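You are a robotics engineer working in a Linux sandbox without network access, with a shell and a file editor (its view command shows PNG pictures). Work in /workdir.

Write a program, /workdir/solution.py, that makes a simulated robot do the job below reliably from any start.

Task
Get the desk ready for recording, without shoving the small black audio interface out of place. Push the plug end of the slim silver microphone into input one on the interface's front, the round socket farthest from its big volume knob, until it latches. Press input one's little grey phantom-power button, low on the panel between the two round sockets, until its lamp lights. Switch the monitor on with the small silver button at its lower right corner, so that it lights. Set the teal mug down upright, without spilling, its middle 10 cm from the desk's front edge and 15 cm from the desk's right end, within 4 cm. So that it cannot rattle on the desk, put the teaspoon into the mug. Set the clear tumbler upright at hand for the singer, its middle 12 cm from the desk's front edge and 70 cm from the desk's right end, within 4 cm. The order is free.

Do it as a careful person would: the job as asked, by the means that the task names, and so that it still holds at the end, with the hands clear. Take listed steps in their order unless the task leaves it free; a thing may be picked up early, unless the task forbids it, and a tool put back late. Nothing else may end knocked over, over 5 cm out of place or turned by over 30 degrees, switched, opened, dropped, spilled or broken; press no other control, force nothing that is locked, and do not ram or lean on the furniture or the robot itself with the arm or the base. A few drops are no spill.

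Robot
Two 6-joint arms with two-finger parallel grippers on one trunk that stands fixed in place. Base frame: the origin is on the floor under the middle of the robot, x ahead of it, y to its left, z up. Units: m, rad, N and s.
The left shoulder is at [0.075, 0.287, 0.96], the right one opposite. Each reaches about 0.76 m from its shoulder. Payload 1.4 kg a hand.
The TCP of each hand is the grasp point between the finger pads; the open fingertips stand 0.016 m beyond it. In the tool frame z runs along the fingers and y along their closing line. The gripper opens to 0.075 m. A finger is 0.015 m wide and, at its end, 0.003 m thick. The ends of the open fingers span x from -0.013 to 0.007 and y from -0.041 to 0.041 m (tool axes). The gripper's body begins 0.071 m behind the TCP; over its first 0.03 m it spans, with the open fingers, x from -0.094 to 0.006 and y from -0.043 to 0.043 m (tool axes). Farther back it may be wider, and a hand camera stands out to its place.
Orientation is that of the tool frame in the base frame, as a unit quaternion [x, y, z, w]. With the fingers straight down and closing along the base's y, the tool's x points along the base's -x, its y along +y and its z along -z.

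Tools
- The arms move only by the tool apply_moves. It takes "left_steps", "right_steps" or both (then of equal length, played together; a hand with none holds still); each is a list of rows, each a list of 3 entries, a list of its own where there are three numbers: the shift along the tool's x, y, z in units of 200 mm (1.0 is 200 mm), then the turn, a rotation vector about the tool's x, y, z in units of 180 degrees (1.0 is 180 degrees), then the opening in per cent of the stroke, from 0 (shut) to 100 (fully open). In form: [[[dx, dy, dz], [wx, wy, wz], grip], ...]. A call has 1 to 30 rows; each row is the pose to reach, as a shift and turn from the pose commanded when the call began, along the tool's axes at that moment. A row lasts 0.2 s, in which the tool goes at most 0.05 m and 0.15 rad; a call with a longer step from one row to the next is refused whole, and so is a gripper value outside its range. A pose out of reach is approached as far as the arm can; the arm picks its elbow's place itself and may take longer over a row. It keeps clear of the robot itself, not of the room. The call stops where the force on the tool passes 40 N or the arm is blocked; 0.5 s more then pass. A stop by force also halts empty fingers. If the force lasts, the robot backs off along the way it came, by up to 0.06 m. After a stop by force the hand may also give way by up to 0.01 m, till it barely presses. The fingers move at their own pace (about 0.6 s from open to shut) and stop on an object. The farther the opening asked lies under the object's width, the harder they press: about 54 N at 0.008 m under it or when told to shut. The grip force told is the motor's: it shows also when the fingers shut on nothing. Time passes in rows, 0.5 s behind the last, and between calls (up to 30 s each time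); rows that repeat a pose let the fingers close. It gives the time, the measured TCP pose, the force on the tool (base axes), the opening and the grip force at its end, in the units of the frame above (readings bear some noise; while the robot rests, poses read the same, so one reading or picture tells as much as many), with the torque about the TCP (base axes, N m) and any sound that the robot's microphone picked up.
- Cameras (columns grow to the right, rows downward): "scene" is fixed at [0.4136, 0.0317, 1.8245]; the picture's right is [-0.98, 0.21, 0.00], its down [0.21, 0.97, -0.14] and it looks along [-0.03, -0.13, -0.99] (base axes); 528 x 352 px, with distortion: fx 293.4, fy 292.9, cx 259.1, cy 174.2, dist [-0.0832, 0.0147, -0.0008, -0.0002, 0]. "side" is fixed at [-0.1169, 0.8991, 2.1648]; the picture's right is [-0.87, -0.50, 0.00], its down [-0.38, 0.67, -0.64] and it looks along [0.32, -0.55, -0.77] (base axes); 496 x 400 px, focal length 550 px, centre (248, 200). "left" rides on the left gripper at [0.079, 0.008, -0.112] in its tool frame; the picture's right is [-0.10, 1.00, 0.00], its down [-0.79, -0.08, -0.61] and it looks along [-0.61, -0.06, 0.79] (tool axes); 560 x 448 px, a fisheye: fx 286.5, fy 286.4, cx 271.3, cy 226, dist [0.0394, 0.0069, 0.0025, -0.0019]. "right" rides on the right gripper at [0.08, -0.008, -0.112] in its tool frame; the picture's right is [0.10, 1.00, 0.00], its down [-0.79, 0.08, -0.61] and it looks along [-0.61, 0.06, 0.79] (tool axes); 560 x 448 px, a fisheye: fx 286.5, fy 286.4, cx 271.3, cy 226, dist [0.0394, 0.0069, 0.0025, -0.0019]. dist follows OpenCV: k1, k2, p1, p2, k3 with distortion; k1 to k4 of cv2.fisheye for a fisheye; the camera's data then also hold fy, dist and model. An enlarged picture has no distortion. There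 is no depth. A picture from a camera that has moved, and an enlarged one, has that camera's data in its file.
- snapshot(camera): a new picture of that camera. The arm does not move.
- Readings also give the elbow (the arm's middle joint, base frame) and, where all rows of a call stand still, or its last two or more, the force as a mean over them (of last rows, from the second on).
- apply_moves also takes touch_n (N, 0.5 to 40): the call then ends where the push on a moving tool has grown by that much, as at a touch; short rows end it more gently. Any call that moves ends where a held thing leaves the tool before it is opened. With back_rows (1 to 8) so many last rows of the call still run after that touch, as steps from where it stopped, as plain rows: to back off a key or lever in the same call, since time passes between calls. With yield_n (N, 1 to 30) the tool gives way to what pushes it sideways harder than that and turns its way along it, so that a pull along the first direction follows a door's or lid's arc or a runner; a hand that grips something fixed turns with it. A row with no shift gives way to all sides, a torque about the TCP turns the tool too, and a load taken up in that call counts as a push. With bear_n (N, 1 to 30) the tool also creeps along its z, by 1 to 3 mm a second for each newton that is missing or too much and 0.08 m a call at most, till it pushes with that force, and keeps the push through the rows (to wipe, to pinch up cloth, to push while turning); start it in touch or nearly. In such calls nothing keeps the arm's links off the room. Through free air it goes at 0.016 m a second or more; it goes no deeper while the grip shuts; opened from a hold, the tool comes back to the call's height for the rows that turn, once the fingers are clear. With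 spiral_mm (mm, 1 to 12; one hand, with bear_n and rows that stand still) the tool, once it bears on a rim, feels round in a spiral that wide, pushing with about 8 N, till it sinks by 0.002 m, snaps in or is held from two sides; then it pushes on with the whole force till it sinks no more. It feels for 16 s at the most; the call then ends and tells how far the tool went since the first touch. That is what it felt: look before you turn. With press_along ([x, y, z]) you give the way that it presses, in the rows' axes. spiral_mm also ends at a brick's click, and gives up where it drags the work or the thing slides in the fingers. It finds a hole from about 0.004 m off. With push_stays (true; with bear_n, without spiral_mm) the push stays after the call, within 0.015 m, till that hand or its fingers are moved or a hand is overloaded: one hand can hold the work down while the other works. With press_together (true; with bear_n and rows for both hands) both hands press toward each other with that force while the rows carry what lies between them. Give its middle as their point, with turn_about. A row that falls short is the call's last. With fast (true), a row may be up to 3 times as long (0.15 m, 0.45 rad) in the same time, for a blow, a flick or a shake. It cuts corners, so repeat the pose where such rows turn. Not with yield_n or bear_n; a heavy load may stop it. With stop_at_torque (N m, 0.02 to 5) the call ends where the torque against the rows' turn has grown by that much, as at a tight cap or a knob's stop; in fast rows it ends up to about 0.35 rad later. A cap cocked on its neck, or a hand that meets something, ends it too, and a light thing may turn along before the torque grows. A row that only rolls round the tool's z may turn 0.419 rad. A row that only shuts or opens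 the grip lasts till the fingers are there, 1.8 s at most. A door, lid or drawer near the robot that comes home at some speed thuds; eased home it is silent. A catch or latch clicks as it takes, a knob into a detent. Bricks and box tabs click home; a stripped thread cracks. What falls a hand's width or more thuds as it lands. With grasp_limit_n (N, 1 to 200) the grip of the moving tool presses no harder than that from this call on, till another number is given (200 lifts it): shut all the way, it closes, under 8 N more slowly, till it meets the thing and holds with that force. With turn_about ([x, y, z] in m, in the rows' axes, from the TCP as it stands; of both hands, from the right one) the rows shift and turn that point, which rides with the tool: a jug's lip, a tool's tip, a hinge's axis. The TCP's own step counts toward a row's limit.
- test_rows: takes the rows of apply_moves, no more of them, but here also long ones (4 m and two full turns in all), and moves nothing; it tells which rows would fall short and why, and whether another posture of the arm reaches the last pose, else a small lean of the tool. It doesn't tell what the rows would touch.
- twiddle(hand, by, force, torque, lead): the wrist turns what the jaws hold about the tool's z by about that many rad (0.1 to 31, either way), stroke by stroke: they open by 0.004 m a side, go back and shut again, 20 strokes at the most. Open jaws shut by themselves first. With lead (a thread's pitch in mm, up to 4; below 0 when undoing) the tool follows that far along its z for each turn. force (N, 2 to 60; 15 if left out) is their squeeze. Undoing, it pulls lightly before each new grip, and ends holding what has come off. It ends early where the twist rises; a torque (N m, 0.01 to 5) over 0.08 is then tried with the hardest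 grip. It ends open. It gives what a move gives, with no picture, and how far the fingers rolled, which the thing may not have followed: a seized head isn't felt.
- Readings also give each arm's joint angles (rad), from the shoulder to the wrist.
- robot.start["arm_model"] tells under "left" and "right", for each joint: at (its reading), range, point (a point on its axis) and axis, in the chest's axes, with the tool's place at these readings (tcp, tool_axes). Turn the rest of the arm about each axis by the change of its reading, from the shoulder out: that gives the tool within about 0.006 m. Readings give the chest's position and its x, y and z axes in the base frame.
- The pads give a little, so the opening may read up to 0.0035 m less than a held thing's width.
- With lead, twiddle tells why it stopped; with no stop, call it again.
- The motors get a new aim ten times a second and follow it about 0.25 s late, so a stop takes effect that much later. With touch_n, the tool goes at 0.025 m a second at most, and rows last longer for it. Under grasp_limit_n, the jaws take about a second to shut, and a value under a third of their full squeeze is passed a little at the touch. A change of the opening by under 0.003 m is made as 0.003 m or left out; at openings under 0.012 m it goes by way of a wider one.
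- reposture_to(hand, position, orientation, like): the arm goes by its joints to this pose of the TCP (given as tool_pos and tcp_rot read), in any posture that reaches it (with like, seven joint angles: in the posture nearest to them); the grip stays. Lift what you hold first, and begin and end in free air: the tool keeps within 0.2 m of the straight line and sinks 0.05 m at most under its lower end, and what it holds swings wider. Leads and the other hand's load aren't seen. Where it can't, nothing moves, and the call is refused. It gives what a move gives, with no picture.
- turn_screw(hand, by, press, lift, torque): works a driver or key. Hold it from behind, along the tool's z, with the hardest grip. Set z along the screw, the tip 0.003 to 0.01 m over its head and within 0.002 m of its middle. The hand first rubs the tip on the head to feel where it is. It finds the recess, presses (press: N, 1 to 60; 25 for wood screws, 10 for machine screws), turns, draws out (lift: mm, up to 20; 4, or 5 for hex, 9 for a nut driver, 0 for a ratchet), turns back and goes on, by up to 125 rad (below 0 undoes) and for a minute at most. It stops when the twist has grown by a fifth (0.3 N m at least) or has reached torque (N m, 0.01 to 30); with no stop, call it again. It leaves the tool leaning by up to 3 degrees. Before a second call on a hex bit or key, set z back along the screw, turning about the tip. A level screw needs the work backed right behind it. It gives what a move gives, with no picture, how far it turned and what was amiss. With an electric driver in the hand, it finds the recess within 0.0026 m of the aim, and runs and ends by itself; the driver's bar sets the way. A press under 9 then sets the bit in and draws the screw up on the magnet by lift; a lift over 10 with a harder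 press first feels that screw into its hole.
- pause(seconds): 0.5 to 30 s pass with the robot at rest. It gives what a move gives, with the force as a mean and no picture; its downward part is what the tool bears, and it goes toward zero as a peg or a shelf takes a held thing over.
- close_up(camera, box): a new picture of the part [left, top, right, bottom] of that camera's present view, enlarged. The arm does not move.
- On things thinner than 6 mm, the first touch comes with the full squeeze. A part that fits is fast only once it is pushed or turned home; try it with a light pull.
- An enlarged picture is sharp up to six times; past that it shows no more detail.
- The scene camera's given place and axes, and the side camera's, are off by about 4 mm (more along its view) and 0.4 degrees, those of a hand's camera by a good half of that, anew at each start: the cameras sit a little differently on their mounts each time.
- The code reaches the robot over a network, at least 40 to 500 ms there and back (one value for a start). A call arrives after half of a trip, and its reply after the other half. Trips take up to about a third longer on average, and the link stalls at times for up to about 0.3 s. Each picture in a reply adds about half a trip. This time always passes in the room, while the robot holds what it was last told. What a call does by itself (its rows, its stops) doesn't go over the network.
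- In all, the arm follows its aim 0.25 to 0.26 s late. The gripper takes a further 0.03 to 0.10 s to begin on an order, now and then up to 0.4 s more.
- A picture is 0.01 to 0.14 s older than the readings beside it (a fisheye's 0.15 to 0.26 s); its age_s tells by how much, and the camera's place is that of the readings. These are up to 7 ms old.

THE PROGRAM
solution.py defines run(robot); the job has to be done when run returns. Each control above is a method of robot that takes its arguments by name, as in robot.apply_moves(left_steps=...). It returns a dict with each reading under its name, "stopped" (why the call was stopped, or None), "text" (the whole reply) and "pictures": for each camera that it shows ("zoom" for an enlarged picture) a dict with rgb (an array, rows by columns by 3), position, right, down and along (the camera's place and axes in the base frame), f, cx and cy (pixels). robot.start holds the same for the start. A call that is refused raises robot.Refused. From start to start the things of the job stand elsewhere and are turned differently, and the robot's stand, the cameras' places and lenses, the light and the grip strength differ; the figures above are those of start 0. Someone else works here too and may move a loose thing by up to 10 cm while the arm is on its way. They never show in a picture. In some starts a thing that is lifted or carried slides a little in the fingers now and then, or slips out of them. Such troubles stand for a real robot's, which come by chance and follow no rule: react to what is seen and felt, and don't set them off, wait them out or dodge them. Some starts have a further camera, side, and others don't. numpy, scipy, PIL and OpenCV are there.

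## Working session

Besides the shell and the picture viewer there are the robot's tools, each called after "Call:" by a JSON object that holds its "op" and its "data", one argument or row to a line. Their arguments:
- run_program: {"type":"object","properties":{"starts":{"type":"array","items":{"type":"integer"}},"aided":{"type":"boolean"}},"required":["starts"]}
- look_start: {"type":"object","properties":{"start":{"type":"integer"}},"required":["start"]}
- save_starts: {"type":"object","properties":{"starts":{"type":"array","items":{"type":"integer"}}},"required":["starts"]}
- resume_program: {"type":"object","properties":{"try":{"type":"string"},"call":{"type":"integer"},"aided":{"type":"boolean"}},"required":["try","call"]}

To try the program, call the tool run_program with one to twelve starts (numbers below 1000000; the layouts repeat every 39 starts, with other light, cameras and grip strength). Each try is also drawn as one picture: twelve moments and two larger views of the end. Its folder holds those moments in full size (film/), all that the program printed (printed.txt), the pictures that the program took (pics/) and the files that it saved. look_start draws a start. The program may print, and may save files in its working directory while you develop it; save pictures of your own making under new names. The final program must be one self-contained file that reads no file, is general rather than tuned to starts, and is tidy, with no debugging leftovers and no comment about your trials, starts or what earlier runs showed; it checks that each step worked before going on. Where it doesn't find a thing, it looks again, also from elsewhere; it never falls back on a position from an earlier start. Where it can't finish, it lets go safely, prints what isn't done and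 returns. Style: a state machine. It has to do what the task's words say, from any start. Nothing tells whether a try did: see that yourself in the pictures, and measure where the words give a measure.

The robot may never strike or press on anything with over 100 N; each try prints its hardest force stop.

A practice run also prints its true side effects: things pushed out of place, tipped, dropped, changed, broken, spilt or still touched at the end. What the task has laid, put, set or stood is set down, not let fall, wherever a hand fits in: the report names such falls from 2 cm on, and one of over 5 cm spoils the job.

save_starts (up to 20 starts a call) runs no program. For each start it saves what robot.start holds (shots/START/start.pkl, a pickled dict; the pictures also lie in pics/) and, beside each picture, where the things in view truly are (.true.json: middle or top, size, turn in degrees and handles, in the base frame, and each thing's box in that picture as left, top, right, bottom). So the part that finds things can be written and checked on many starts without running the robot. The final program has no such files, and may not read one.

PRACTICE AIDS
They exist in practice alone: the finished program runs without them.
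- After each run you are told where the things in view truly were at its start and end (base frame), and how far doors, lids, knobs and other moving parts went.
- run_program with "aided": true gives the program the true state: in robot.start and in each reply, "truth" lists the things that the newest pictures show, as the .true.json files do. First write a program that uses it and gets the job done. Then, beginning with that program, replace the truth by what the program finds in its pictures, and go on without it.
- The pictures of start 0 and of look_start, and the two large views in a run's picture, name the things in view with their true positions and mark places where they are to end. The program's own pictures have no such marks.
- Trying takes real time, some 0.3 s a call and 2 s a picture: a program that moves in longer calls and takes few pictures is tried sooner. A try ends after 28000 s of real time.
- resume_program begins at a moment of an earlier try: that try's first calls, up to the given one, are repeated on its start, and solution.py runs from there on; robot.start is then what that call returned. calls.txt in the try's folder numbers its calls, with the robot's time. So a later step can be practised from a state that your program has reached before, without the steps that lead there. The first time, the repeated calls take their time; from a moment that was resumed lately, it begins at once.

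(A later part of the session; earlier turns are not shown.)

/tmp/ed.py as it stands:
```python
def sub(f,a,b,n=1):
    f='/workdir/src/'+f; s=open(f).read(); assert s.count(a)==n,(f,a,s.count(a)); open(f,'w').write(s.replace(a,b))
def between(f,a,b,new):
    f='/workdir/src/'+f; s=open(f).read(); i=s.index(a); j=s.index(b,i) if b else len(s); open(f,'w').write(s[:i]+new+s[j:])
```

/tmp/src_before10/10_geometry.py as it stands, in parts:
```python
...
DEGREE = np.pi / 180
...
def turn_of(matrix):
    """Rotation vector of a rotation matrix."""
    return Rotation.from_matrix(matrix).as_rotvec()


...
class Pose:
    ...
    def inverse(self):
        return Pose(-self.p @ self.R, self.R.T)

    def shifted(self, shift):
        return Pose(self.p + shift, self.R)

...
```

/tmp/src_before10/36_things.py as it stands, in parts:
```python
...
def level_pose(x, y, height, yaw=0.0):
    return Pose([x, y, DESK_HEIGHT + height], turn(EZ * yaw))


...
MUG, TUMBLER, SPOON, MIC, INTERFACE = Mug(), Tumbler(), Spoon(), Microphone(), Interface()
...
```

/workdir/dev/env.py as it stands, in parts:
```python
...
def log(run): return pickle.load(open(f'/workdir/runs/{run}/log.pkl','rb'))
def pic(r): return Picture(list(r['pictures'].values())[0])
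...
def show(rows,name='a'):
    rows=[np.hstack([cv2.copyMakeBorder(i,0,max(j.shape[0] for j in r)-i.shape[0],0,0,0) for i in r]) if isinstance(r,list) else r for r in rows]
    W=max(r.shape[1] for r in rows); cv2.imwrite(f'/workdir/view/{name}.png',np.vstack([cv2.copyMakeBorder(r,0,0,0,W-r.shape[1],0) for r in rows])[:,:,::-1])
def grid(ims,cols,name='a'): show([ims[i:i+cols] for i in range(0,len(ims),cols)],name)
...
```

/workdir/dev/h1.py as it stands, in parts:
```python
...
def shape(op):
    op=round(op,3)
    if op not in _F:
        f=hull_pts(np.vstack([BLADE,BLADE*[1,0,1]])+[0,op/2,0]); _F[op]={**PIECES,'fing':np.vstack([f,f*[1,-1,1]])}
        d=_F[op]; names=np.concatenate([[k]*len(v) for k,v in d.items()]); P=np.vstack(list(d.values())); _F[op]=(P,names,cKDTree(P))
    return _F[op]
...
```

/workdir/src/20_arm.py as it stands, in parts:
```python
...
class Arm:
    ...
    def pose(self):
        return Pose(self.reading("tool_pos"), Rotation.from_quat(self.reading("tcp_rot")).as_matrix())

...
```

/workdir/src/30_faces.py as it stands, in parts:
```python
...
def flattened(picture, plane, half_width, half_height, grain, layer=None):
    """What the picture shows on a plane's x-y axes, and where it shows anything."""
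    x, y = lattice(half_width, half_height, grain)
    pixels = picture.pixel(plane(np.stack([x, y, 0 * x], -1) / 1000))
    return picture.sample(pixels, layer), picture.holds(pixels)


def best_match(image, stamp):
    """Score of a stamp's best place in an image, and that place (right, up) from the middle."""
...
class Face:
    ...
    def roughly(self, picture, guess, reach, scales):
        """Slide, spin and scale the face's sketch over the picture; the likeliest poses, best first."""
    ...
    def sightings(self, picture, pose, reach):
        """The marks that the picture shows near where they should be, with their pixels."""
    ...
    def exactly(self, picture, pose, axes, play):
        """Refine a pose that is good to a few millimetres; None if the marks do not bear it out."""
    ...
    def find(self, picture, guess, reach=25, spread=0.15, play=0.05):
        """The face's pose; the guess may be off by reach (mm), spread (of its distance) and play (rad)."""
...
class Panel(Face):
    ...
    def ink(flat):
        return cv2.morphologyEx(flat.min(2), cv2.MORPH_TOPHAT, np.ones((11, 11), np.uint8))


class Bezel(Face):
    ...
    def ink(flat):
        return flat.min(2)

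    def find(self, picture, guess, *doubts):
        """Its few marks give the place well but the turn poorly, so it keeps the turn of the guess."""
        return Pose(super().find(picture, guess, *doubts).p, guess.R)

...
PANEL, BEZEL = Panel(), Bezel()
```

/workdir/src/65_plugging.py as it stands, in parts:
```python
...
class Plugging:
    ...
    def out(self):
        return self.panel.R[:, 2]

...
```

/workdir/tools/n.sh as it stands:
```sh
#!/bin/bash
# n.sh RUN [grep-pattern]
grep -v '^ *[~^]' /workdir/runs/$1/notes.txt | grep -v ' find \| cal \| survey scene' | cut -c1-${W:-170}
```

```bash
cd /workdir && cat src/30_faces.py; W=170 tools/n.sh 050_start73 | sed -n '/switch_phantom_on/,$p' | head -50
```

```text
# ---------------------------------------------------------------- flat faces with controls
# A face's axes: x to the right, y up, z out of it. Its marks are given in millimetres.

GRAIN = 5.0                                       # pixels a millimetre in a mark's stamp


def lattice(half_width, half_height, grain):
    """Millimetre coordinates of a patch's pixels, top row first."""
    x, y = (np.arange(-round(h * grain), round(h * grain) + 1) / grain for h in (half_width, half_height))
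    return np.meshgrid(x, -y)


def flattened(picture, plane, half_width, half_height, grain, layer=None):
    """What the picture shows on a plane's x-y axes, and where it shows anything."""
    x, y = lattice(half_width, half_height, grain)
    pixels = picture.pixel(plane(np.stack([x, y, 0 * x], -1) / 1000))
    return picture.sample(pixels, layer), picture.holds(pixels)


def best_match(image, stamp):
    """Score of a stamp's best place in an image, and that place (right, up) from the middle."""
    scores = cv2.matchTemplate(image, stamp, cv2.TM_CCOEFF_NORMED)
    _, score, _, (col, row) = cv2.minMaxLoc(scores)
    if not (0 < row < scores.shape[0] - 1 and 0 < col < scores.shape[1] - 1):
        return 0.0, np.zeros(2)
    across, down = scores[row, col - 1:col + 2], scores[row - 1:row + 2, col]
    fine = [0.5 * (s[0] - s[2]) / min(s[0] - 2 * s[1] + s[2], -1e-6) for s in (across, down)]
    return score, (np.array([col, row]) + fine - (np.array(scores.shape[::-1]) - 1) / 2) * [1, -1]


def lettering(text, width, height):
    ink = cv2.putText(np.zeros((90, 500), np.uint8), text, (10, 60), cv2.FONT_HERSHEY_SIMPLEX, 1.5, 255, 7)
    left, top, w, h = cv2.boundingRect(ink)
    x, y = lattice(width / 2 + 1, height / 2 + 1, GRAIN)
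    cols, rows = left + (w - 1) * (0.5 + x / width), top + (h - 1) * (0.5 - y / height)
    soft = cv2.GaussianBlur(ink.astype(np.float32) / 255, (0, 0), 3.0)
    return cv2.remap(soft, cols.astype(np.float32), rows.astype(np.float32), cv2.INTER_LINEAR)


def drawn(half_width, half_height, shade, grain=GRAIN):
    """A stamp from a function of x and y."""
    shape = lattice(half_width, half_height, grain)[0].shape
    x, y = ((np.arange(3 * n) - (3 * n - 1) / 2) / (3 * grain) for n in shape[::-1])
    fine = cv2.GaussianBlur(shade(*np.meshgrid(x, -y)).astype(np.float32), (0, 0), 3.0)
    return cv2.resize(fine, shape[::-1], interpolation=cv2.INTER_AREA)


def block(x, y, width, height):
    return (np.abs(x) < width / 2) & (np.abs(y) < height / 2)


class Face:
    """Finds a flat face by its marks. Subclasses give name, marks, enough (of them), middle, sketch and ink."""

    SKETCH_GRAIN = 1.5

    def roughly(self, picture, guess, reach, scales):
        """Slide, spin and scale the face's sketch over the picture; the likeliest poses, best first."""
        grain, middle = self.SKETCH_GRAIN, np.array(self.middle) / 1000
        half = np.array(self.sketch.shape[::-1]) / 2 / grain + reach
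        flat, seen = flattened(picture, guess.shifted(guess.R @ middle), *half, grain)
        ink = cv2.GaussianBlur(self.ink(flat).astype(np.float32) * seen, (0, 0), 1.2)
        ink += 4 * (np.indices(ink.shape).sum(0) % 2)          # keeps blank parts from matching anything
        centre, trials = (np.array(ink.shape[::-1]) - 1) / 2, []
        for spin in range(-9, 10, 3):
            for scale in scales:
                warp = cv2.getRotationMatrix2D(tuple(centre), -spin, 1 / scale)
                score, place = best_match(cv2.warpAffine(ink, warp, ink.shape[::-1], borderMode=cv2.BORDER_REFLECT), self.sketch)
                trials.append((score, np.radians(spin), scale, *place))
        for _, spin, scale, right, up in sorted(trials, reverse=True)[:6]:
            R = guess.R @ turn(EZ * spin)
            apparent = guess(middle) + R @ [right, up, 0] * scale / grain / 1000
            yield Pose(picture.pose.p + (apparent - picture.pose.p) / scale - R @ middle, R)

    def sightings(self, picture, pose, reach):
        """The marks that the picture shows near where they should be, with their pixels."""
        grey = np.sqrt(picture.rgb.min(2).astype(np.float32))
        found = {}
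        for name, (place, stamp) in self.marks.items():
            plane = Pose(pose(np.array(place) / 1000), pose.R)
            half = (np.array(stamp.shape[::-1]) - 1) / 2 / GRAIN + reach
            patch, seen = flattened(picture, plane, *half, GRAIN, grey)
            score, offset = best_match(patch, stamp)
            if score > 0.62 and seen.mean() > 0.9 and patch.std() > 0.4:
                found[name] = picture.pixel(plane(np.r_[offset / GRAIN / 1000, 0]))
        return found

    def exactly(self, picture, pose, axes, play):
        """Refine a pose that is good to a few millimetres; None if the marks do not bear it out."""
        for reach in (4.0, 2.0, 1.2):
            found = self.sightings(picture, pose, reach)
            if len(found) < self.enough:
                return None
            places = np.array([self.marks[name][0] for name in found]) / 1000
            pixels = np.array(list(found.values()))
            per_mm = picture.focal[0] / np.linalg.norm(pose.p - picture.pose.p) / 1000

            def misses(change):
                moved = pose.nudged(change)
                off = (picture.pixel(moved(places)) - pixels) / max(0.1 * per_mm, 0.3)
                return np.r_[(off / (1 + off ** 2) ** 0.25).ravel(), turn_of(moved.R @ axes.T) / play]

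            change = least_squares(misses, np.zeros(6), x_scale=[1e-3] * 3 + [0.02] * 3).x
            good = np.linalg.norm(misses(change)[:-3].reshape(-1, 2), axis=1) < 2
            pose = pose.nudged(change)
        return pose if good.sum() >= self.enough and np.ptp(places[good, 0]) > 0.03 else None

    def find(self, picture, guess, reach=25, spread=0.15, play=0.05):
        """The face's pose; the guess may be off by reach (mm), spread (of its distance) and play (rad)."""
        scales = np.exp(np.linspace(-spread, spread, 2 * int(np.ceil(spread / 0.07)) + 1))
        for rough in self.roughly(picture, guess, reach, scales):
            pose = self.exactly(picture, rough, guess.R, play)
            if pose is not None:
                return pose
        raise Setback(f"{self.name} is not in sight")


class Panel(Face):
    """The interface's front. The origin is the middle of socket one."""

    name = "the interface's panel"
    middle, extent, enough = (40, 0, 0), 0.055, 4
    button = np.array([0.0210, -0.0093, 0.0024])
    rim = np.array([0.0, 0.0, 0.0011])

    def __init__(self):
        self.marks = {"maker": ((83.78, -13.73, 0), lettering("Ampelvo", 18.0, 4.0)),
                      "mix": ((82.83, -4.28, 0), lettering("MIX", 6.6, 2.6))}
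        for number, a in ((1, 0.0), (2, 43.0)):
            self.marks.update({
                f"mic {number}": ((a - 7.44, -16.32, 0), lettering("MIC", 7.1, 2.7)),
                f"line {number}": ((a + 4.86, -16.35, 0), lettering(f"LINE {number}", 11.2, 2.7)),
                f"volts {number}": ((a + 19.72, -16.39, 0), lettering("48V", 6.7, 2.7)),
                f"gain {number}": ((a + 19.83, 17.03, 0), lettering("GAIN", 8.0, 2.6)),
                f"button {number}": ((a + 21.04, -9.33, 2.4), drawn(5.5, 4, lambda x, y: block(x, y, 8, 5))),
                f"tab {number}": ((a + 0.08, 16.28, 5.7), drawn(6, 5, lambda x, y: block(x, y, 8.6, 7))),
                f"socket {number}": ((a, 3.0, 1.1), drawn(10, 7, lambda x, y: np.hypot(x, y + 3) > 8.8))})
        self.sketch = drawn(60, 21, self.print_at, self.SKETCH_GRAIN)

    def print_at(self, x, y):
        flat = [(place, np.array(stamp.shape[::-1]) / GRAIN - 2.5) for place, stamp in self.marks.values()
                if place[2] == 0 or place[2] == 1000 * self.button[2]]
        return sum(block(x + self.middle[0] - place[0], y - place[1], *size) for place, size in flat)

    @staticmethod
    def ink(flat):
        return cv2.morphologyEx(flat.min(2), cv2.MORPH_TOPHAT, np.ones((11, 11), np.uint8))


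class Bezel(Face):
    """The right end of the monitor's pale lower rim. The origin is the foot of its button."""

    name = "the monitor's button"
    middle, extent, enough = (5, 0, 0), 0.042, 3
    button = np.array([0.0, 0.0, 0.0028])
    lamp = np.array([-0.0233, -0.0008, 0.0])
    curl = -11 * DEGREE                           # the screen is curved, so its end faces inward

    def __init__(self):
        self.marks = {"button": ((0, 0, 1.7), drawn(7.5, 5, lambda x, y: ~block(x, y, 10.4, 6.8))),
                      "lamp": ((-23.3, -0.8, 0), drawn(3.5, 3.5, lambda x, y: np.hypot(x, y) > 1.5)),
                      "lit lamp": ((-23.3, -0.8, 0), drawn(3.5, 3.5, lambda x, y: np.hypot(x, y) < 1.5)),
                      "upper corner": ((41.76, 5.9, 0), drawn(2, 2, lambda x, y: (x < 0) & (y < 0))),
                      "lower corner": ((41.76, -6.1, 0), drawn(2, 2, lambda x, y: (x < 0) & (y > 0)))}
        self.sketch = drawn(44, 12, self.shade_at, self.SKETCH_GRAIN)

    def shade_at(self, x, y):
        x = x + self.middle[0]
        return ((x < 42) & (np.abs(y) < 6)) - 0.8 * block(x, y, 11, 7) - 0.8 * (np.hypot(x + 23, y + 1) < 1.5)

    @staticmethod
    def ink(flat):
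        return flat.min(2)

    def find(self, picture, guess, *doubts):
        """Its few marks give the place well but the turn poorly, so it keeps the turn of the guess."""
        return Pose(super().find(picture, guess, *doubts).p, guess.R)

    def lit(self, picture, pose):
        """Whether the lamp is lit. When off, it is a dot much darker than the rim on both sides of it."""
        green = flattened(picture, pose.shifted(pose.R @ self.lamp), 6.0, 3.0, GRAIN)[0][..., 1]
        green, step = cv2.blur(green, (5, 5)).astype(float), round(3 * GRAIN)
        darker = np.minimum(green[:, :-2 * step], green[:, 2 * step:]) - green[:, step:-step]
        note("lamp", darker.max(), np.percentile(green, 70))
        return bool(darker.max() < 0.3 * np.percentile(green, 70))


PANEL, BEZEL = Panel(), Bezel()
#142 t218 == switch_phantom_on
#142 t218 phantom 0 70 -14
#153 t239 touch [ 7.2 0.8 12. ]
#153 t239 bear 3 73.5
#154 t240 bear 11.3 73.6
#155 t243 hold [-3.6 13.8 2.4] None
#160 t257 SETBACK the interface's panel is not in sight
#160 t257 == recover
#160 t257 == look_past_hand
#166 t268 == choose
#166 t268 == switch_phantom_on
#166 t268 phantom 0 70 -14
#171 t284 SETBACK the interface's panel is not in sight
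#171 t284 == recover
#171 t284 == look_past_hand
#177 t294 == choose
#177 t294 == switch_phantom_on
#177 t294 phantom 0 70 -14
#182 t310 SETBACK the interface's panel is not in sight
#182 t310 == recover
#182 t310 == look_past_hand
#188 t320 == choose
#188 t320 == switch_phantom_on
#188 t320 phantom 0 70 -14
#193 t336 SETBACK the interface's panel is not in sight
#193 t336 == recover
#193 t336 == look
#207 t362 == choose
#207 t362 == switch_phantom_on
#207 t362 phantom 0 70 -14
#219 t383 touch [ 8.1 1.3 11.4]
#219 t383 bear 3 73.4
#220 t385 bear 11.3 74
#221 t388 hold [-4.4 15.7 1.7] None
#226 t402 SETBACK the interface's panel is not in sight
#226 t402 == recover
#226 t402 == look_past_hand
#232 t413 == choose
#232 t413 == switch_phantom_on
#232 t413 phantom 0 70 -14
#237 t429 SETBACK the interface's panel is not in sight
#237 t429 == recover
#237 t429 == look_past_hand
#243 t439 == choose
#243 t439 == switch_phantom_on
#243 t439 phantom 0 70 -14
#248 t456 SETBACK the interface's panel is not in sight
#248 t456 == recover
#248 t456 == look_past_hand
#254 t466 == choose
```

```bash
cd /workdir && cat > /tmp/t32.py <<'E'
exec(open('/workdir/dev/env.py').read())
L=log('050_start73'); ims=[]
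for i in (159,160,161,171,226):
    n,k,r=L[i]; print(i,n,k if n!='apply_moves' else '',r['by'][:5])
    if n=='close_up': ims.append(cv2.resize(pic(r).rgb,None,fx=0.6,fy=0.6,interpolation=cv2.INTER_AREA))
grid(ims,3)
E
python3 /tmp/t32.py;  W=170 tools/n.sh 050_start73 | grep -a -E "survey|corner" | head -30
```

```text
159 close_up {'camera': 'left', 'box': [181, 52, 395, 259]} ['call', 'close_up', 'look_at_face', 'press_phantom', 'switch_phantom_on']
160 apply_moves  ['call', 'play', 'glide', 'press_phantom', 'switch_phantom_on']
161 apply_moves  ['call', 'play', 'glide', 'travel', 'park']
171 apply_moves  ['call', 'play', 'glide', 'press_phantom', 'switch_phantom_on']
226 apply_moves  ['call', 'play', 'glide', 'press_phantom', 'switch_phantom_on']
#18 t22 corner scene [ 0.309 -0.466  0.728]y1
```

View /workdir/view/a.png

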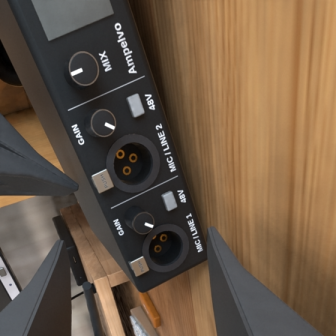

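```bash
cd /workdir && grep -a -E "survey|corner|realign|cal" runs/050_start73/notes.txt | cut -c1-150 | head -24; cat src/40_desk.py
```

```text
#7 t11 cal left 0 [-0.002 0.001 0.  ]
#13 t21 cal right 0 [-0.001 -0.001 0.002]
#18 t22 survey scene interface [ 0.608 -0.105  0.778]y12
#18 t22 corner scene [ 0.309 -0.466  0.728]y1
#19 t22 survey scene mug [ 0.521 -0.38   0.823]y153
#20 t22 survey scene tumbler [0.528 0.212 0.82 ]y1
#21 t22 survey scene teaspoon [ 0.382 -0.221  0.735]y-30
#22 t22 survey scene microphone [0.382 0.157 0.738]y0
#31 t53 realign [ 0.2 -2.1 0. ]
#32 t53 survey scene interface [ 0.608 -0.107  0.778]y12
#33 t53 survey scene mug [ 0.521 -0.382  0.823]y153
#34 t53 survey scene tumbler [0.528 0.21  0.82 ]y-0
#39 t53 survey scene teaspoon [ 0.376 -0.289  0.735]y-27
#40 t53 survey scene microphone [0.382 0.154 0.738]y0
#69 t108 realign [-0.6 -2.3 0. ]
#70 t108 survey scene interface [ 0.607 -0.107  0.778]y12
#71 t108 survey scene mug [ 0.52  -0.382  0.823]y153
#72 t108 survey scene tumbler [0.528 0.21  0.82 ]y-0
#73 t108 survey scene teaspoon [ 0.366 -0.313  0.735]y-116
#74 t108 survey scene microphone [0.382 0.154 0.738]y0
#109 t172 realign [-2. -3.2 0. ]
#110 t172 survey scene interface [ 0.605 -0.108  0.778]y12
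#111 t172 survey scene mug [ 0.519 -0.383  0.823]y153
#112 t172 survey scene tumbler [0.526 0.209 0.82 ]y-0


# ---------------------------------------------------------------- the desk

GOALS = {MUG: (0.10, 0.15), TUMBLER: (0.12, 0.70)}        # from the front edge and the right end
NEAR_ENOUGH = 0.02
WITHIN_REACH = level_pose(0.44, 0.0, 0.0), (0.26, 0.52)   # an area: its middle and half sizes


class Desk:
    """Where the desk's corner and the things on it were last seen."""

    def __init__(self, corner=None, places=()):
        self.corner, self.places = corner, dict(places)
        self.offset = np.zeros(3)                 # from a thing's known place to where a hand has just found it
        self.mic_roll = 0.0                       # how far its slot leans to the right, as a hand last saw it

    def imagined(self, thing, pose):
        """The desk as it would be with a thing at another pose."""
        return Desk(self.corner, {**self.places, thing: pose})

    def place(self, thing):
        if thing not in self.places:
            raise Setback(f"{thing.name} is not in sight")
        return self.places[thing]

    def front_part(self):
        """The area where loose things can be."""
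        if self.corner is None:
            return WITHIN_REACH
        return self.corner @ Pose([0.19, 0.48, 0], np.eye(3)), (0.20, 0.48)

    def panel(self):
        return self.place(INTERFACE) @ INTERFACE.SOCKET

    def goal(self, vessel):
        return self.corner([*GOALS[vessel], vessel.level])

    def at_goal(self, vessel):
        return (self.corner is not None and vessel in self.places
                and flat_distance(self.places[vessel](vessel.middle), self.goal(vessel)) < NEAR_ENOUGH)

    def plugged(self):
        return MIC in self.places and self.places[MIC].p[2] > DESK_HEIGHT + MIC.level + 0.005

    def spoon_in_mug(self):
        return SPOON in self.places and self.places[SPOON].p[2] > DESK_HEIGHT + 0.04

    def margin(self, points):
        """How far the outermost of these points lies inside the desk's edges."""
        return float(self.corner.inverse()(np.atleast_2d(points))[:, :2].min())

    def clearance(self, points, without=(), radii=0.0):
        """The least distance from these points to the things on the desk."""
        least = 1.0
        for thing, pose in self.places.items():
            if thing not in without:
                offsets = np.atleast_2d(points)[:, None] - pose(thing.posts[:, :3])
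                beside = np.hypot(offsets[..., 0], offsets[..., 1]) - thing.posts[:, 3] - np.reshape(radii, (-1, 1))
                over = offsets[..., 2]
                outside = np.hypot(np.maximum(beside, 0), np.maximum(over, 0))
                least = min(least, np.min(outside + np.minimum(np.maximum(beside, over), 0)))
        return float(least)

    def room(self, thing, pose, without=()):
        """The least distance from a thing at a pose to the others."""
        feet = pose(thing.posts[:, :3] * [1, 1, 0] - thing.level * EZ)
        return self.clearance(feet, (thing, *without), thing.posts[:, 3])

    def hand_room(self, pose, opening, without=()):
        """The least distance from a hand to the things, and from its housing to the desk."""
        return min(self.clearance(pose(hand_shape(opening)), without), pose(HOUSING)[:, 2].min() - DESK_HEIGHT - 0.005)
```

```bash
cd /workdir && cat src/45_survey.py; cat runs/050_start73/printed.txt | head -20
```

```text
# ---------------------------------------------------------------- looking at the desk

def upright(pose, thing):
    """The pose of a thing that rests on the desk, without its tilt and height errors."""
    return level_pose(*pose.p[:2], thing.level, bearing(pose.R[:, 0]))


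def look_at(rig, camera, thing, pose, reach=0.035):
    """A resting thing's pose, from an enlarged picture of the place where it should be."""
    picture = rig.close_up(camera, pose(thing.posts[:, :3]), reach + thing.posts[:, 3].max())
    return thing.find(picture, pose, reach, slack=int(camera in rig.arms))


def look_from_hand(rig, desk, arm, thing):
    """The pose of the thing that a hand has come to take. One that is not as it was seen needs a new plan."""
    known = desk.places[thing]
    seen = look_at(rig, arm.side, thing, known)
    if len(thing.yaws) > 1 and abs(wrap(bearing(seen.R[:, 0]) - bearing(known.R[:, 0]))) > 0.25:
        raise Setback(f"{thing.name} has been turned")
    desk.offset = np.r_[np.clip((seen.p - known.p)[:2], -0.02, 0.02), 0.0]
    return seen


def realign(rig, desk):
    """Draw all known places, and the scene camera with them, halfway to where a hand last found a thing."""
    shift, desk.offset = desk.offset / 2, np.zeros(3)
    if shift.any():
        rig.scene_error = rig.scene_error + shift
        note("realign", rig.scene_error * 1e3)
        desk.corner = desk.corner.shifted(shift)
        desk.places = {thing: pose.shifted(shift) for thing, pose in desk.places.items()}


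def calibrate(rig, arm):
    """Find where the hand's camera sits, by the open fingertips; against another background if need be."""
    for swing in (0.0, 0.25, -0.25, 0.5):
        arm.opening = STROKE
        arm.glide(arm.rest_pose.nudged(np.r_[0, 0, 0, 0, 0, -arm.sign * swing]), rest=3)
        picture = rig.close_up(arm.side, arm.pose([[0.005, -0.04, 0.013], [0.005, 0.04, 0.013]]), 0.016)
        offset = camera_offset(picture, arm.pose, arm.width)
        note("cal", arm.side, swing, offset)
        if offset is not None:
            arm.mount = arm.mount.shifted(offset)
            break
    arm.glide(arm.rest_pose)


class Overview:
    """What one camera sees of the desk. Its wide pictures are taken only when they are needed."""

    def __init__(self, rig, camera):
        self.rig, self.camera, self.taken = rig, camera, []

    @property
    def pictures(self):
        if not self.taken:
            middle, (depth, width) = WITHIN_REACH
            for y in (-0.65 * width, 0.0, 0.65 * width):
                with suppress(Setback):
                    box = [[dx, y + dy, z] for dx in (-depth, depth) for dy in (-0.23, 0.23) for z in (0, 0.09)]
                    self.taken.append(self.rig.close_up(self.camera, middle(box)))
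        return self.taken

    def candidates(self, thing, area, last_seen):
        if last_seen is not None:
            yield last_seen
        tried, slack = [], int(self.camera in self.rig.arms)
        trials = [trial for picture in self.pictures for trial in thing.roughly(picture, area, slack)]
        for _, pose in sorted(trials, key=lambda trial: -trial[0]):
            if all(flat_distance(pose.p, place) > 0.02 for place in tried):
                tried.append(pose.p)
                yield pose

    def seek(self, thing, area, last_seen):
        for pose in self.candidates(thing, area, last_seen):
            with suppress(Setback):
                return upright(look_at(self.rig, self.camera, thing, pose), thing)
        return None


class HandOverview(Overview):
    """What a raised hand sees. From so far its camera errs by centimetres, so it goes near what it finds."""

    def __init__(self, rig, arm):
        super().__init__(rig, arm.side)
        self.arm, self.lookout = arm, Pose([0.30, arm.sign * 0.2, DESK_HEIGHT + 0.30], tool_turn(0, 30 * DEGREE))

    def seek(self, thing, area, last_seen):
        self.arm.opening = STROKE
        self.arm.travel(self.lookout)
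        pose = super().seek(thing, area, last_seen)
        if pose is not None and thing is not INTERFACE:
            with suppress(Setback):
                look_down_on(self.arm, [*pose.p[:2], DESK_HEIGHT + 0.16])
                pose = upright(look_at(self.rig, self.camera, thing, pose, 0.06), thing)
        return pose


def look_down_on(arm, point, swing=0.0):
    """Take the open hand to a point, turned so that its camera shows what lies under it."""
    poses = (Pose(point, tool_turn(arm.outward(point) + swing, pitch * DEGREE)) for pitch in (15, 0, 30))
    lookout = next((pose for pose in poses if arm.reaches(pose)), None)
    if lookout is None:
        raise Setback(f"the {arm.side} hand cannot get over {np.round(point, 2)}")
    arm.opening = STROKE
    arm.travel(lookout)


def fixed_views(rig):
    return [Overview(rig, camera) for camera in ("scene", "side") if camera in rig.robot.start["pictures"]]


def hand_views(rig):
    for arm in (rig.right, rig.left):
        yield HandOverview(rig, arm)
        arm.park()


def survey(desk, things, views):
    """Find these things anew, and once the desk's corner. Gives what no view shows, which is forgotten."""
    missing = {thing: desk.places.pop(thing, None) for thing in things}
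    for view in views:
        for thing, last_seen in list(missing.items()):
            pose = view.seek(thing, desk.front_part(), last_seen)
            note("survey", view.camera, thing, pose)
            if pose is not None:
                desk.places[thing] = pose
                del missing[thing]
            if thing is INTERFACE and desk.corner is None and pose is not None:
                try:
                    desk.corner = desk_corner(view.pictures, pose([-0.15, 0, 0]))
                    note("corner", view.camera, desk.corner)
                except Setback:
                    missing[INTERFACE] = pose
        if not missing:
            break
    return list(missing)
put_spoon_in_mug: the teaspoon is not in sight
switch_phantom_on: the interface's panel is not in sight
switch_phantom_on: the interface's panel is not in sight
switch_phantom_on: the interface's panel is not in sight
switch_phantom_on: the interface's panel is not in sight
switch_phantom_on: the interface's panel is not in sight
switch_phantom_on: the interface's panel is not in sight
switch_phantom_on: the interface's panel is not in sight
switch_phantom_on: the interface's panel is not in sight
Not done: phantom power is not switched on.
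```

```bash
cd /workdir && cat > /tmp/t33.py <<'E'
exec(open('/workdir/dev/env.py').read())
import re
run='050_start73'; L=log(run)
N=open(f'runs/{run}/notes.txt').read()
S=[(int(m[1]),[float(x) for x in m[2].split()],float(m[3])) for m in re.finditer(r'#(\d+) t\d+ survey \w+ interface \[(.*?)\]y(\S+)',N)]
for i,(n,k,r) in enumerate(L):
    if n=='close_up' and 'press_phantom' in r['by'][:4]:
        _,p,y=[s for s in S if s[0]<i][-1]
        guess=level_pose(*p[:2],INTERFACE.level,np.radians(y))@INTERFACE.SOCKET
        P=pic(r); out=[]
        scales=np.exp(np.linspace(-.2,.2,7))
        for rough in PANEL.roughly(P,guess,35,scales):
            f=PANEL.sightings(P,rough,4.0); e=PANEL.exactly(P,rough,guess.R,0.15)
            out.append((np.round(guess.inverse()(rough.p)*1e3).tolist(),len(f),e is not None))
        print(i,out)
        try: q=PANEL.find(P,guess,60,0.3,0.15); print('  wide',guess.inverse()(q.p)*1e3,np.degrees(turn_of(guess.R.T@q.R)))
        except Setback: print('  wide fails')
E
python3 /tmp/t33.py
```

```text
159 [([-34.0, 4.0, 11.0], 8, False), ([-31.0, 8.0, 22.0], 8, False), ([-34.0, 7.0, 11.0], 7, False), ([-32.0, 11.0, 22.0], 7, False), ([-6.0, -9.0, -39.0], 2, False), ([-30.0, 12.0, 32.0], 5, False)]
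  wide fails
170 [([-34.0, 4.0, 11.0], 8, False), ([-31.0, 8.0, 22.0], 8, False), ([-34.0, 7.0, 11.0], 7, False), ([-31.0, 11.0, 22.0], 7, False), ([-6.0, -9.0, -39.0], 2, False), ([-29.0, 12.0, 32.0], 6, False)]
  wide fails
181 [([-33.0, 4.0, 11.0], 8, False), ([-31.0, 8.0, 22.0], 8, False), ([-34.0, 7.0, 11.0], 7, False), ([-31.0, 11.0, 22.0], 7, False), ([-6.0, -9.0, -39.0], 2, False), ([-29.0, 12.0, 32.0], 5, False)]
  wide fails
192 [([-33.0, 4.0, 11.0], 8, False), ([-31.0, 8.0, 22.0], 8, False), ([-33.0, 8.0, 11.0], 7, False), ([-31.0, 11.0, 22.0], 7, False), ([-6.0, -9.0, -39.0], 3, False), ([-29.0, 12.0, 32.0], 6, False)]
  wide fails
225 [([-33.0, 4.0, 11.0], 8, False), ([-31.0, 8.0, 22.0], 8, False), ([-36.0, -0.0, 0.0], 7, False), ([-33.0, 8.0, 11.0], 7, False), ([-31.0, 11.0, 22.0], 7, False), ([-36.0, 3.0, 0.0], 7, False)]
  wide fails
236 [([-33.0, 4.0, 12.0], 8, False), ([-31.0, 8.0, 22.0], 8, False), ([-35.0, -1.0, 0.0], 7, False), ([-33.0, 7.0, 12.0], 7, False), ([-31.0, 11.0, 22.0], 7, False), ([-35.0, 3.0, 0.0], 7, False)]
  wide fails
247 [([-33.0, 4.0, 11.0], 8, False), ([-30.0, 8.0, 22.0], 8, False), ([-35.0, -0.0, 0.0], 7, False), ([-33.0, 7.0, 11.0], 7, False), ([-35.0, 3.0, 0.0], 6, False), ([-31.0, 11.0, 22.0], 6, False)]
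  wide fails
258 [([-32.0, 4.0, 11.0], 8, False), ([-30.0, 8.0, 22.0], 8, False), ([-35.0, -0.0, 0.0], 7, False), ([-32.0, 7.0, 11.0], 7, False), ([-35.0, 3.0, 0.0], 6, False), ([-30.0, 11.0, 22.0], 7, False)]
  wide fails
```

```bash
cd /workdir && cat >> /tmp/t33.py <<'E'
P=pic(L[159][2]); _,p,y=[s for s in S if s[0]<159][-1]
guess=level_pose(*p[:2],INTERFACE.level,np.radians(y))@INTERFACE.SOCKET
g=guess.shifted(guess.R@[0.04,0,0]); flat_,seen=flattened(P,g,95,56,4)
f2,seen2=flattened(P,g,95,56,1.5); ink=PANEL.ink(f2)*seen2
show([[flat_,cv2.cvtColor(cv2.resize(np.clip(ink*2.0,0,255).astype(np.uint8),None,fx=2.66,fy=2.66),cv2.COLOR_GRAY2RGB)],cv2.cvtColor(cv2.resize((np.clip(PANEL.sketch,0,1)*255).astype(np.uint8),None,fx=2.66,fy=2.66),cv2.COLOR_GRAY2RGB)])
print(guess.inverse()(P.pose.p))
E
python3 /tmp/t33.py | tail -1
```

```text
[0.0692 0.065  0.1782]
```

View /workdir/view/a.png

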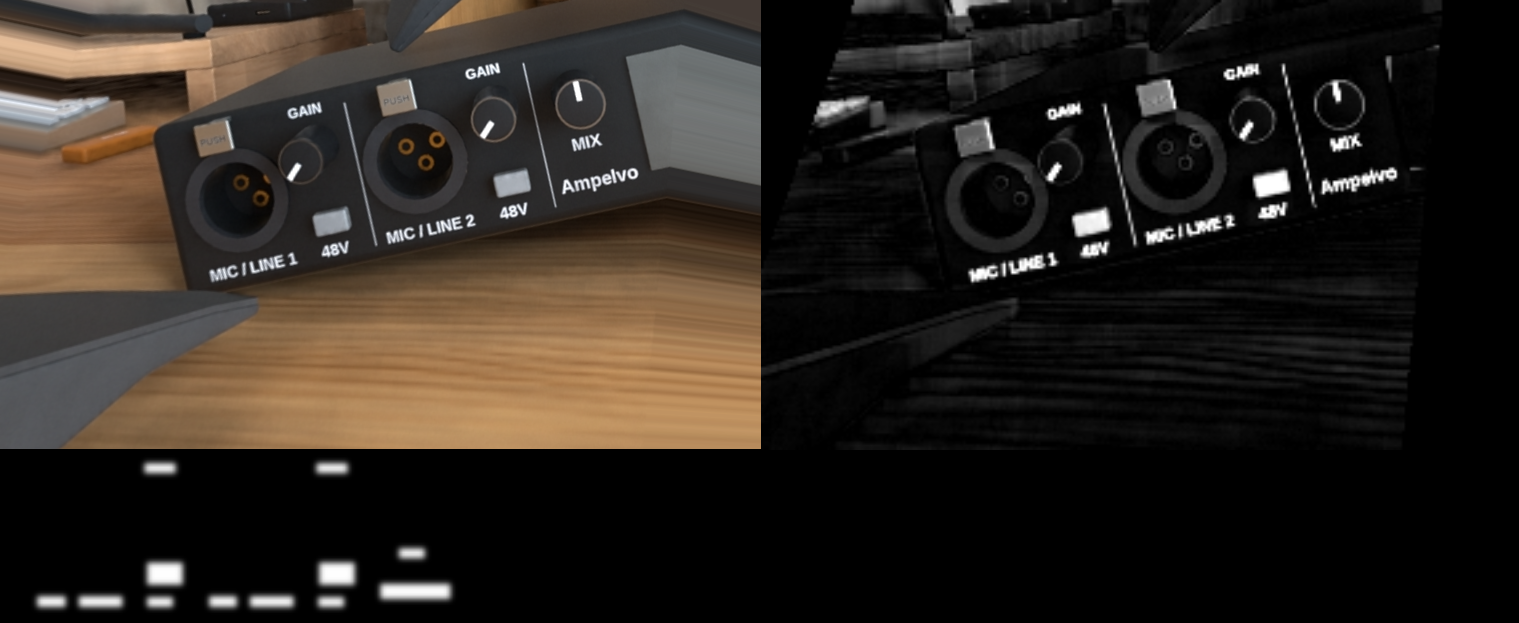

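```bash
cd /workdir && cp -r src /tmp/src_before11 && python3 - <<'E'
exec(open('/tmp/ed.py').read())
sub('30_faces.py','def roughly(self, picture, guess, reach, scales):','def roughly(self, picture, guess, reach, scales, spins):')
sub('30_faces.py','''        for spin in range(-9, 10, 3):
            for scale in scales:
                warp = cv2.getRotationMatrix2D(tuple(centre), -spin, 1 / scale)
                score, place = best_match(cv2.warpAffine(ink, warp, ink.shape[::-1], borderMode=cv2.BORDER_REFLECT), self.sketch)
                trials.append((score, np.radians(spin), scale, *place))
''','''        for spin, scale in product(spins, scales):
            warp = cv2.getRotationMatrix2D(tuple(centre), -spin / DEGREE, 1 / scale)
            warped = cv2.warpAffine(ink, warp, ink.shape[::-1], borderMode=cv2.BORDER_REFLECT)
            score, place = best_match(warped, self.sketch)
            trials.append((score, spin, scale, *place))
''')
sub('30_faces.py','''        for rough in self.roughly(picture, guess, reach, scales):
''','''        steps = round((0.1 + 1.4 * play) / (3 * DEGREE))
        for rough in self.roughly(picture, guess, reach, scales, np.arange(-steps, steps + 1) * 3 * DEGREE):
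''')
E
sed -i 's/for rough in PANEL.roughly(P,guess,35,scales):/for rough in PANEL.roughly(P,guess,35,scales,np.radians(np.arange(-18,19,3))):/; s/PANEL.find(P,guess,60,0.3,0.15)/PANEL.find(P,guess,35,0.2,0.15)/' /tmp/t33.py; python3 /tmp/t33.py | grep wide; W=150 tools/n.sh 050_start76 | head -5; grep -a -E "tumbler|SETBACK" runs/050_start76/notes.txt | cut -c1-120 | head -30
```

```text
  wide [8.3067 9.6242 9.9034] [-0.3382 -1.7953 12.7293]
  wide [8.4529 9.7981 9.8235] [-0.3594 -1.7892 12.7244]
  wide [8.5149 9.6711 9.6204] [-0.3363 -1.7889 12.7567]
  wide [8.7078 9.9263 9.5212] [-0.3418 -1.7892 12.7371]
  wide [ 8.9197 10.06    9.6188] [-0.3678 -1.8266 12.7455]
  wide [9.0154 9.7173 9.4301] [-0.3568 -1.8537 12.7427]
  wide [9.29   9.8287 9.3641] [-0.3486 -1.7932 12.7912]
  wide [9.4618 9.8341 9.2856] [-0.3026 -1.7595 12.7588]
#0 t0 == prepare
#14 t20 == look
#18 t20 corner scene [ 0.256 -0.372  0.728]y1
#22 t20 == choose
#22 t20 == put_spoon_in_mug
#20 t20 find the tumbler 0 0.792
#20 t20 survey scene tumbler [0.492 0.407 0.82 ]y1
#64 t100 SETBACK the teaspoon is not seen in the mug
#70 t107 find the tumbler 0 0.792
#70 t107 survey scene tumbler [0.49  0.407 0.82 ]y1
#100 t153 find the tumbler 0 0.8
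#100 t153 survey scene tumbler [0.494 0.409 0.82 ]y1
#144 t218 find the tumbler 0 0.8
#144 t218 survey scene tumbler [0.49  0.411 0.82 ]y1
#224 t352 find the tumbler 0 0.8
#224 t352 survey scene tumbler [0.492 0.412 0.82 ]y1
#224 t352 == set_tumbler
#227 t359 find the tumbler 1 0.442
#227 t359 SETBACK the tumbler is not in sight
#233 t366 find the tumbler 0 0.8
#233 t366 survey scene tumbler [0.492 0.412 0.82 ]y0
#233 t366 == set_tumbler
#236 t372 find the tumbler 1 0.2
#236 t372 SETBACK the tumbler is not in sight
#242 t379 find the tumbler 0 0.8
#242 t379 survey scene tumbler [0.492 0.412 0.82 ]y0
#242 t379 == set_tumbler
#245 t386 find the tumbler 1 0.408
#245 t386 SETBACK the tumbler is not in sight
#251 t393 find the tumbler 0 0.8
#251 t393 survey scene tumbler [0.492 0.412 0.82 ]y0
#251 t393 == set_tumbler
#254 t399 find the tumbler 1 0.217
#254 t399 SETBACK the tumbler is not in sight
#260 t406 find the tumbler 0 0.8
```

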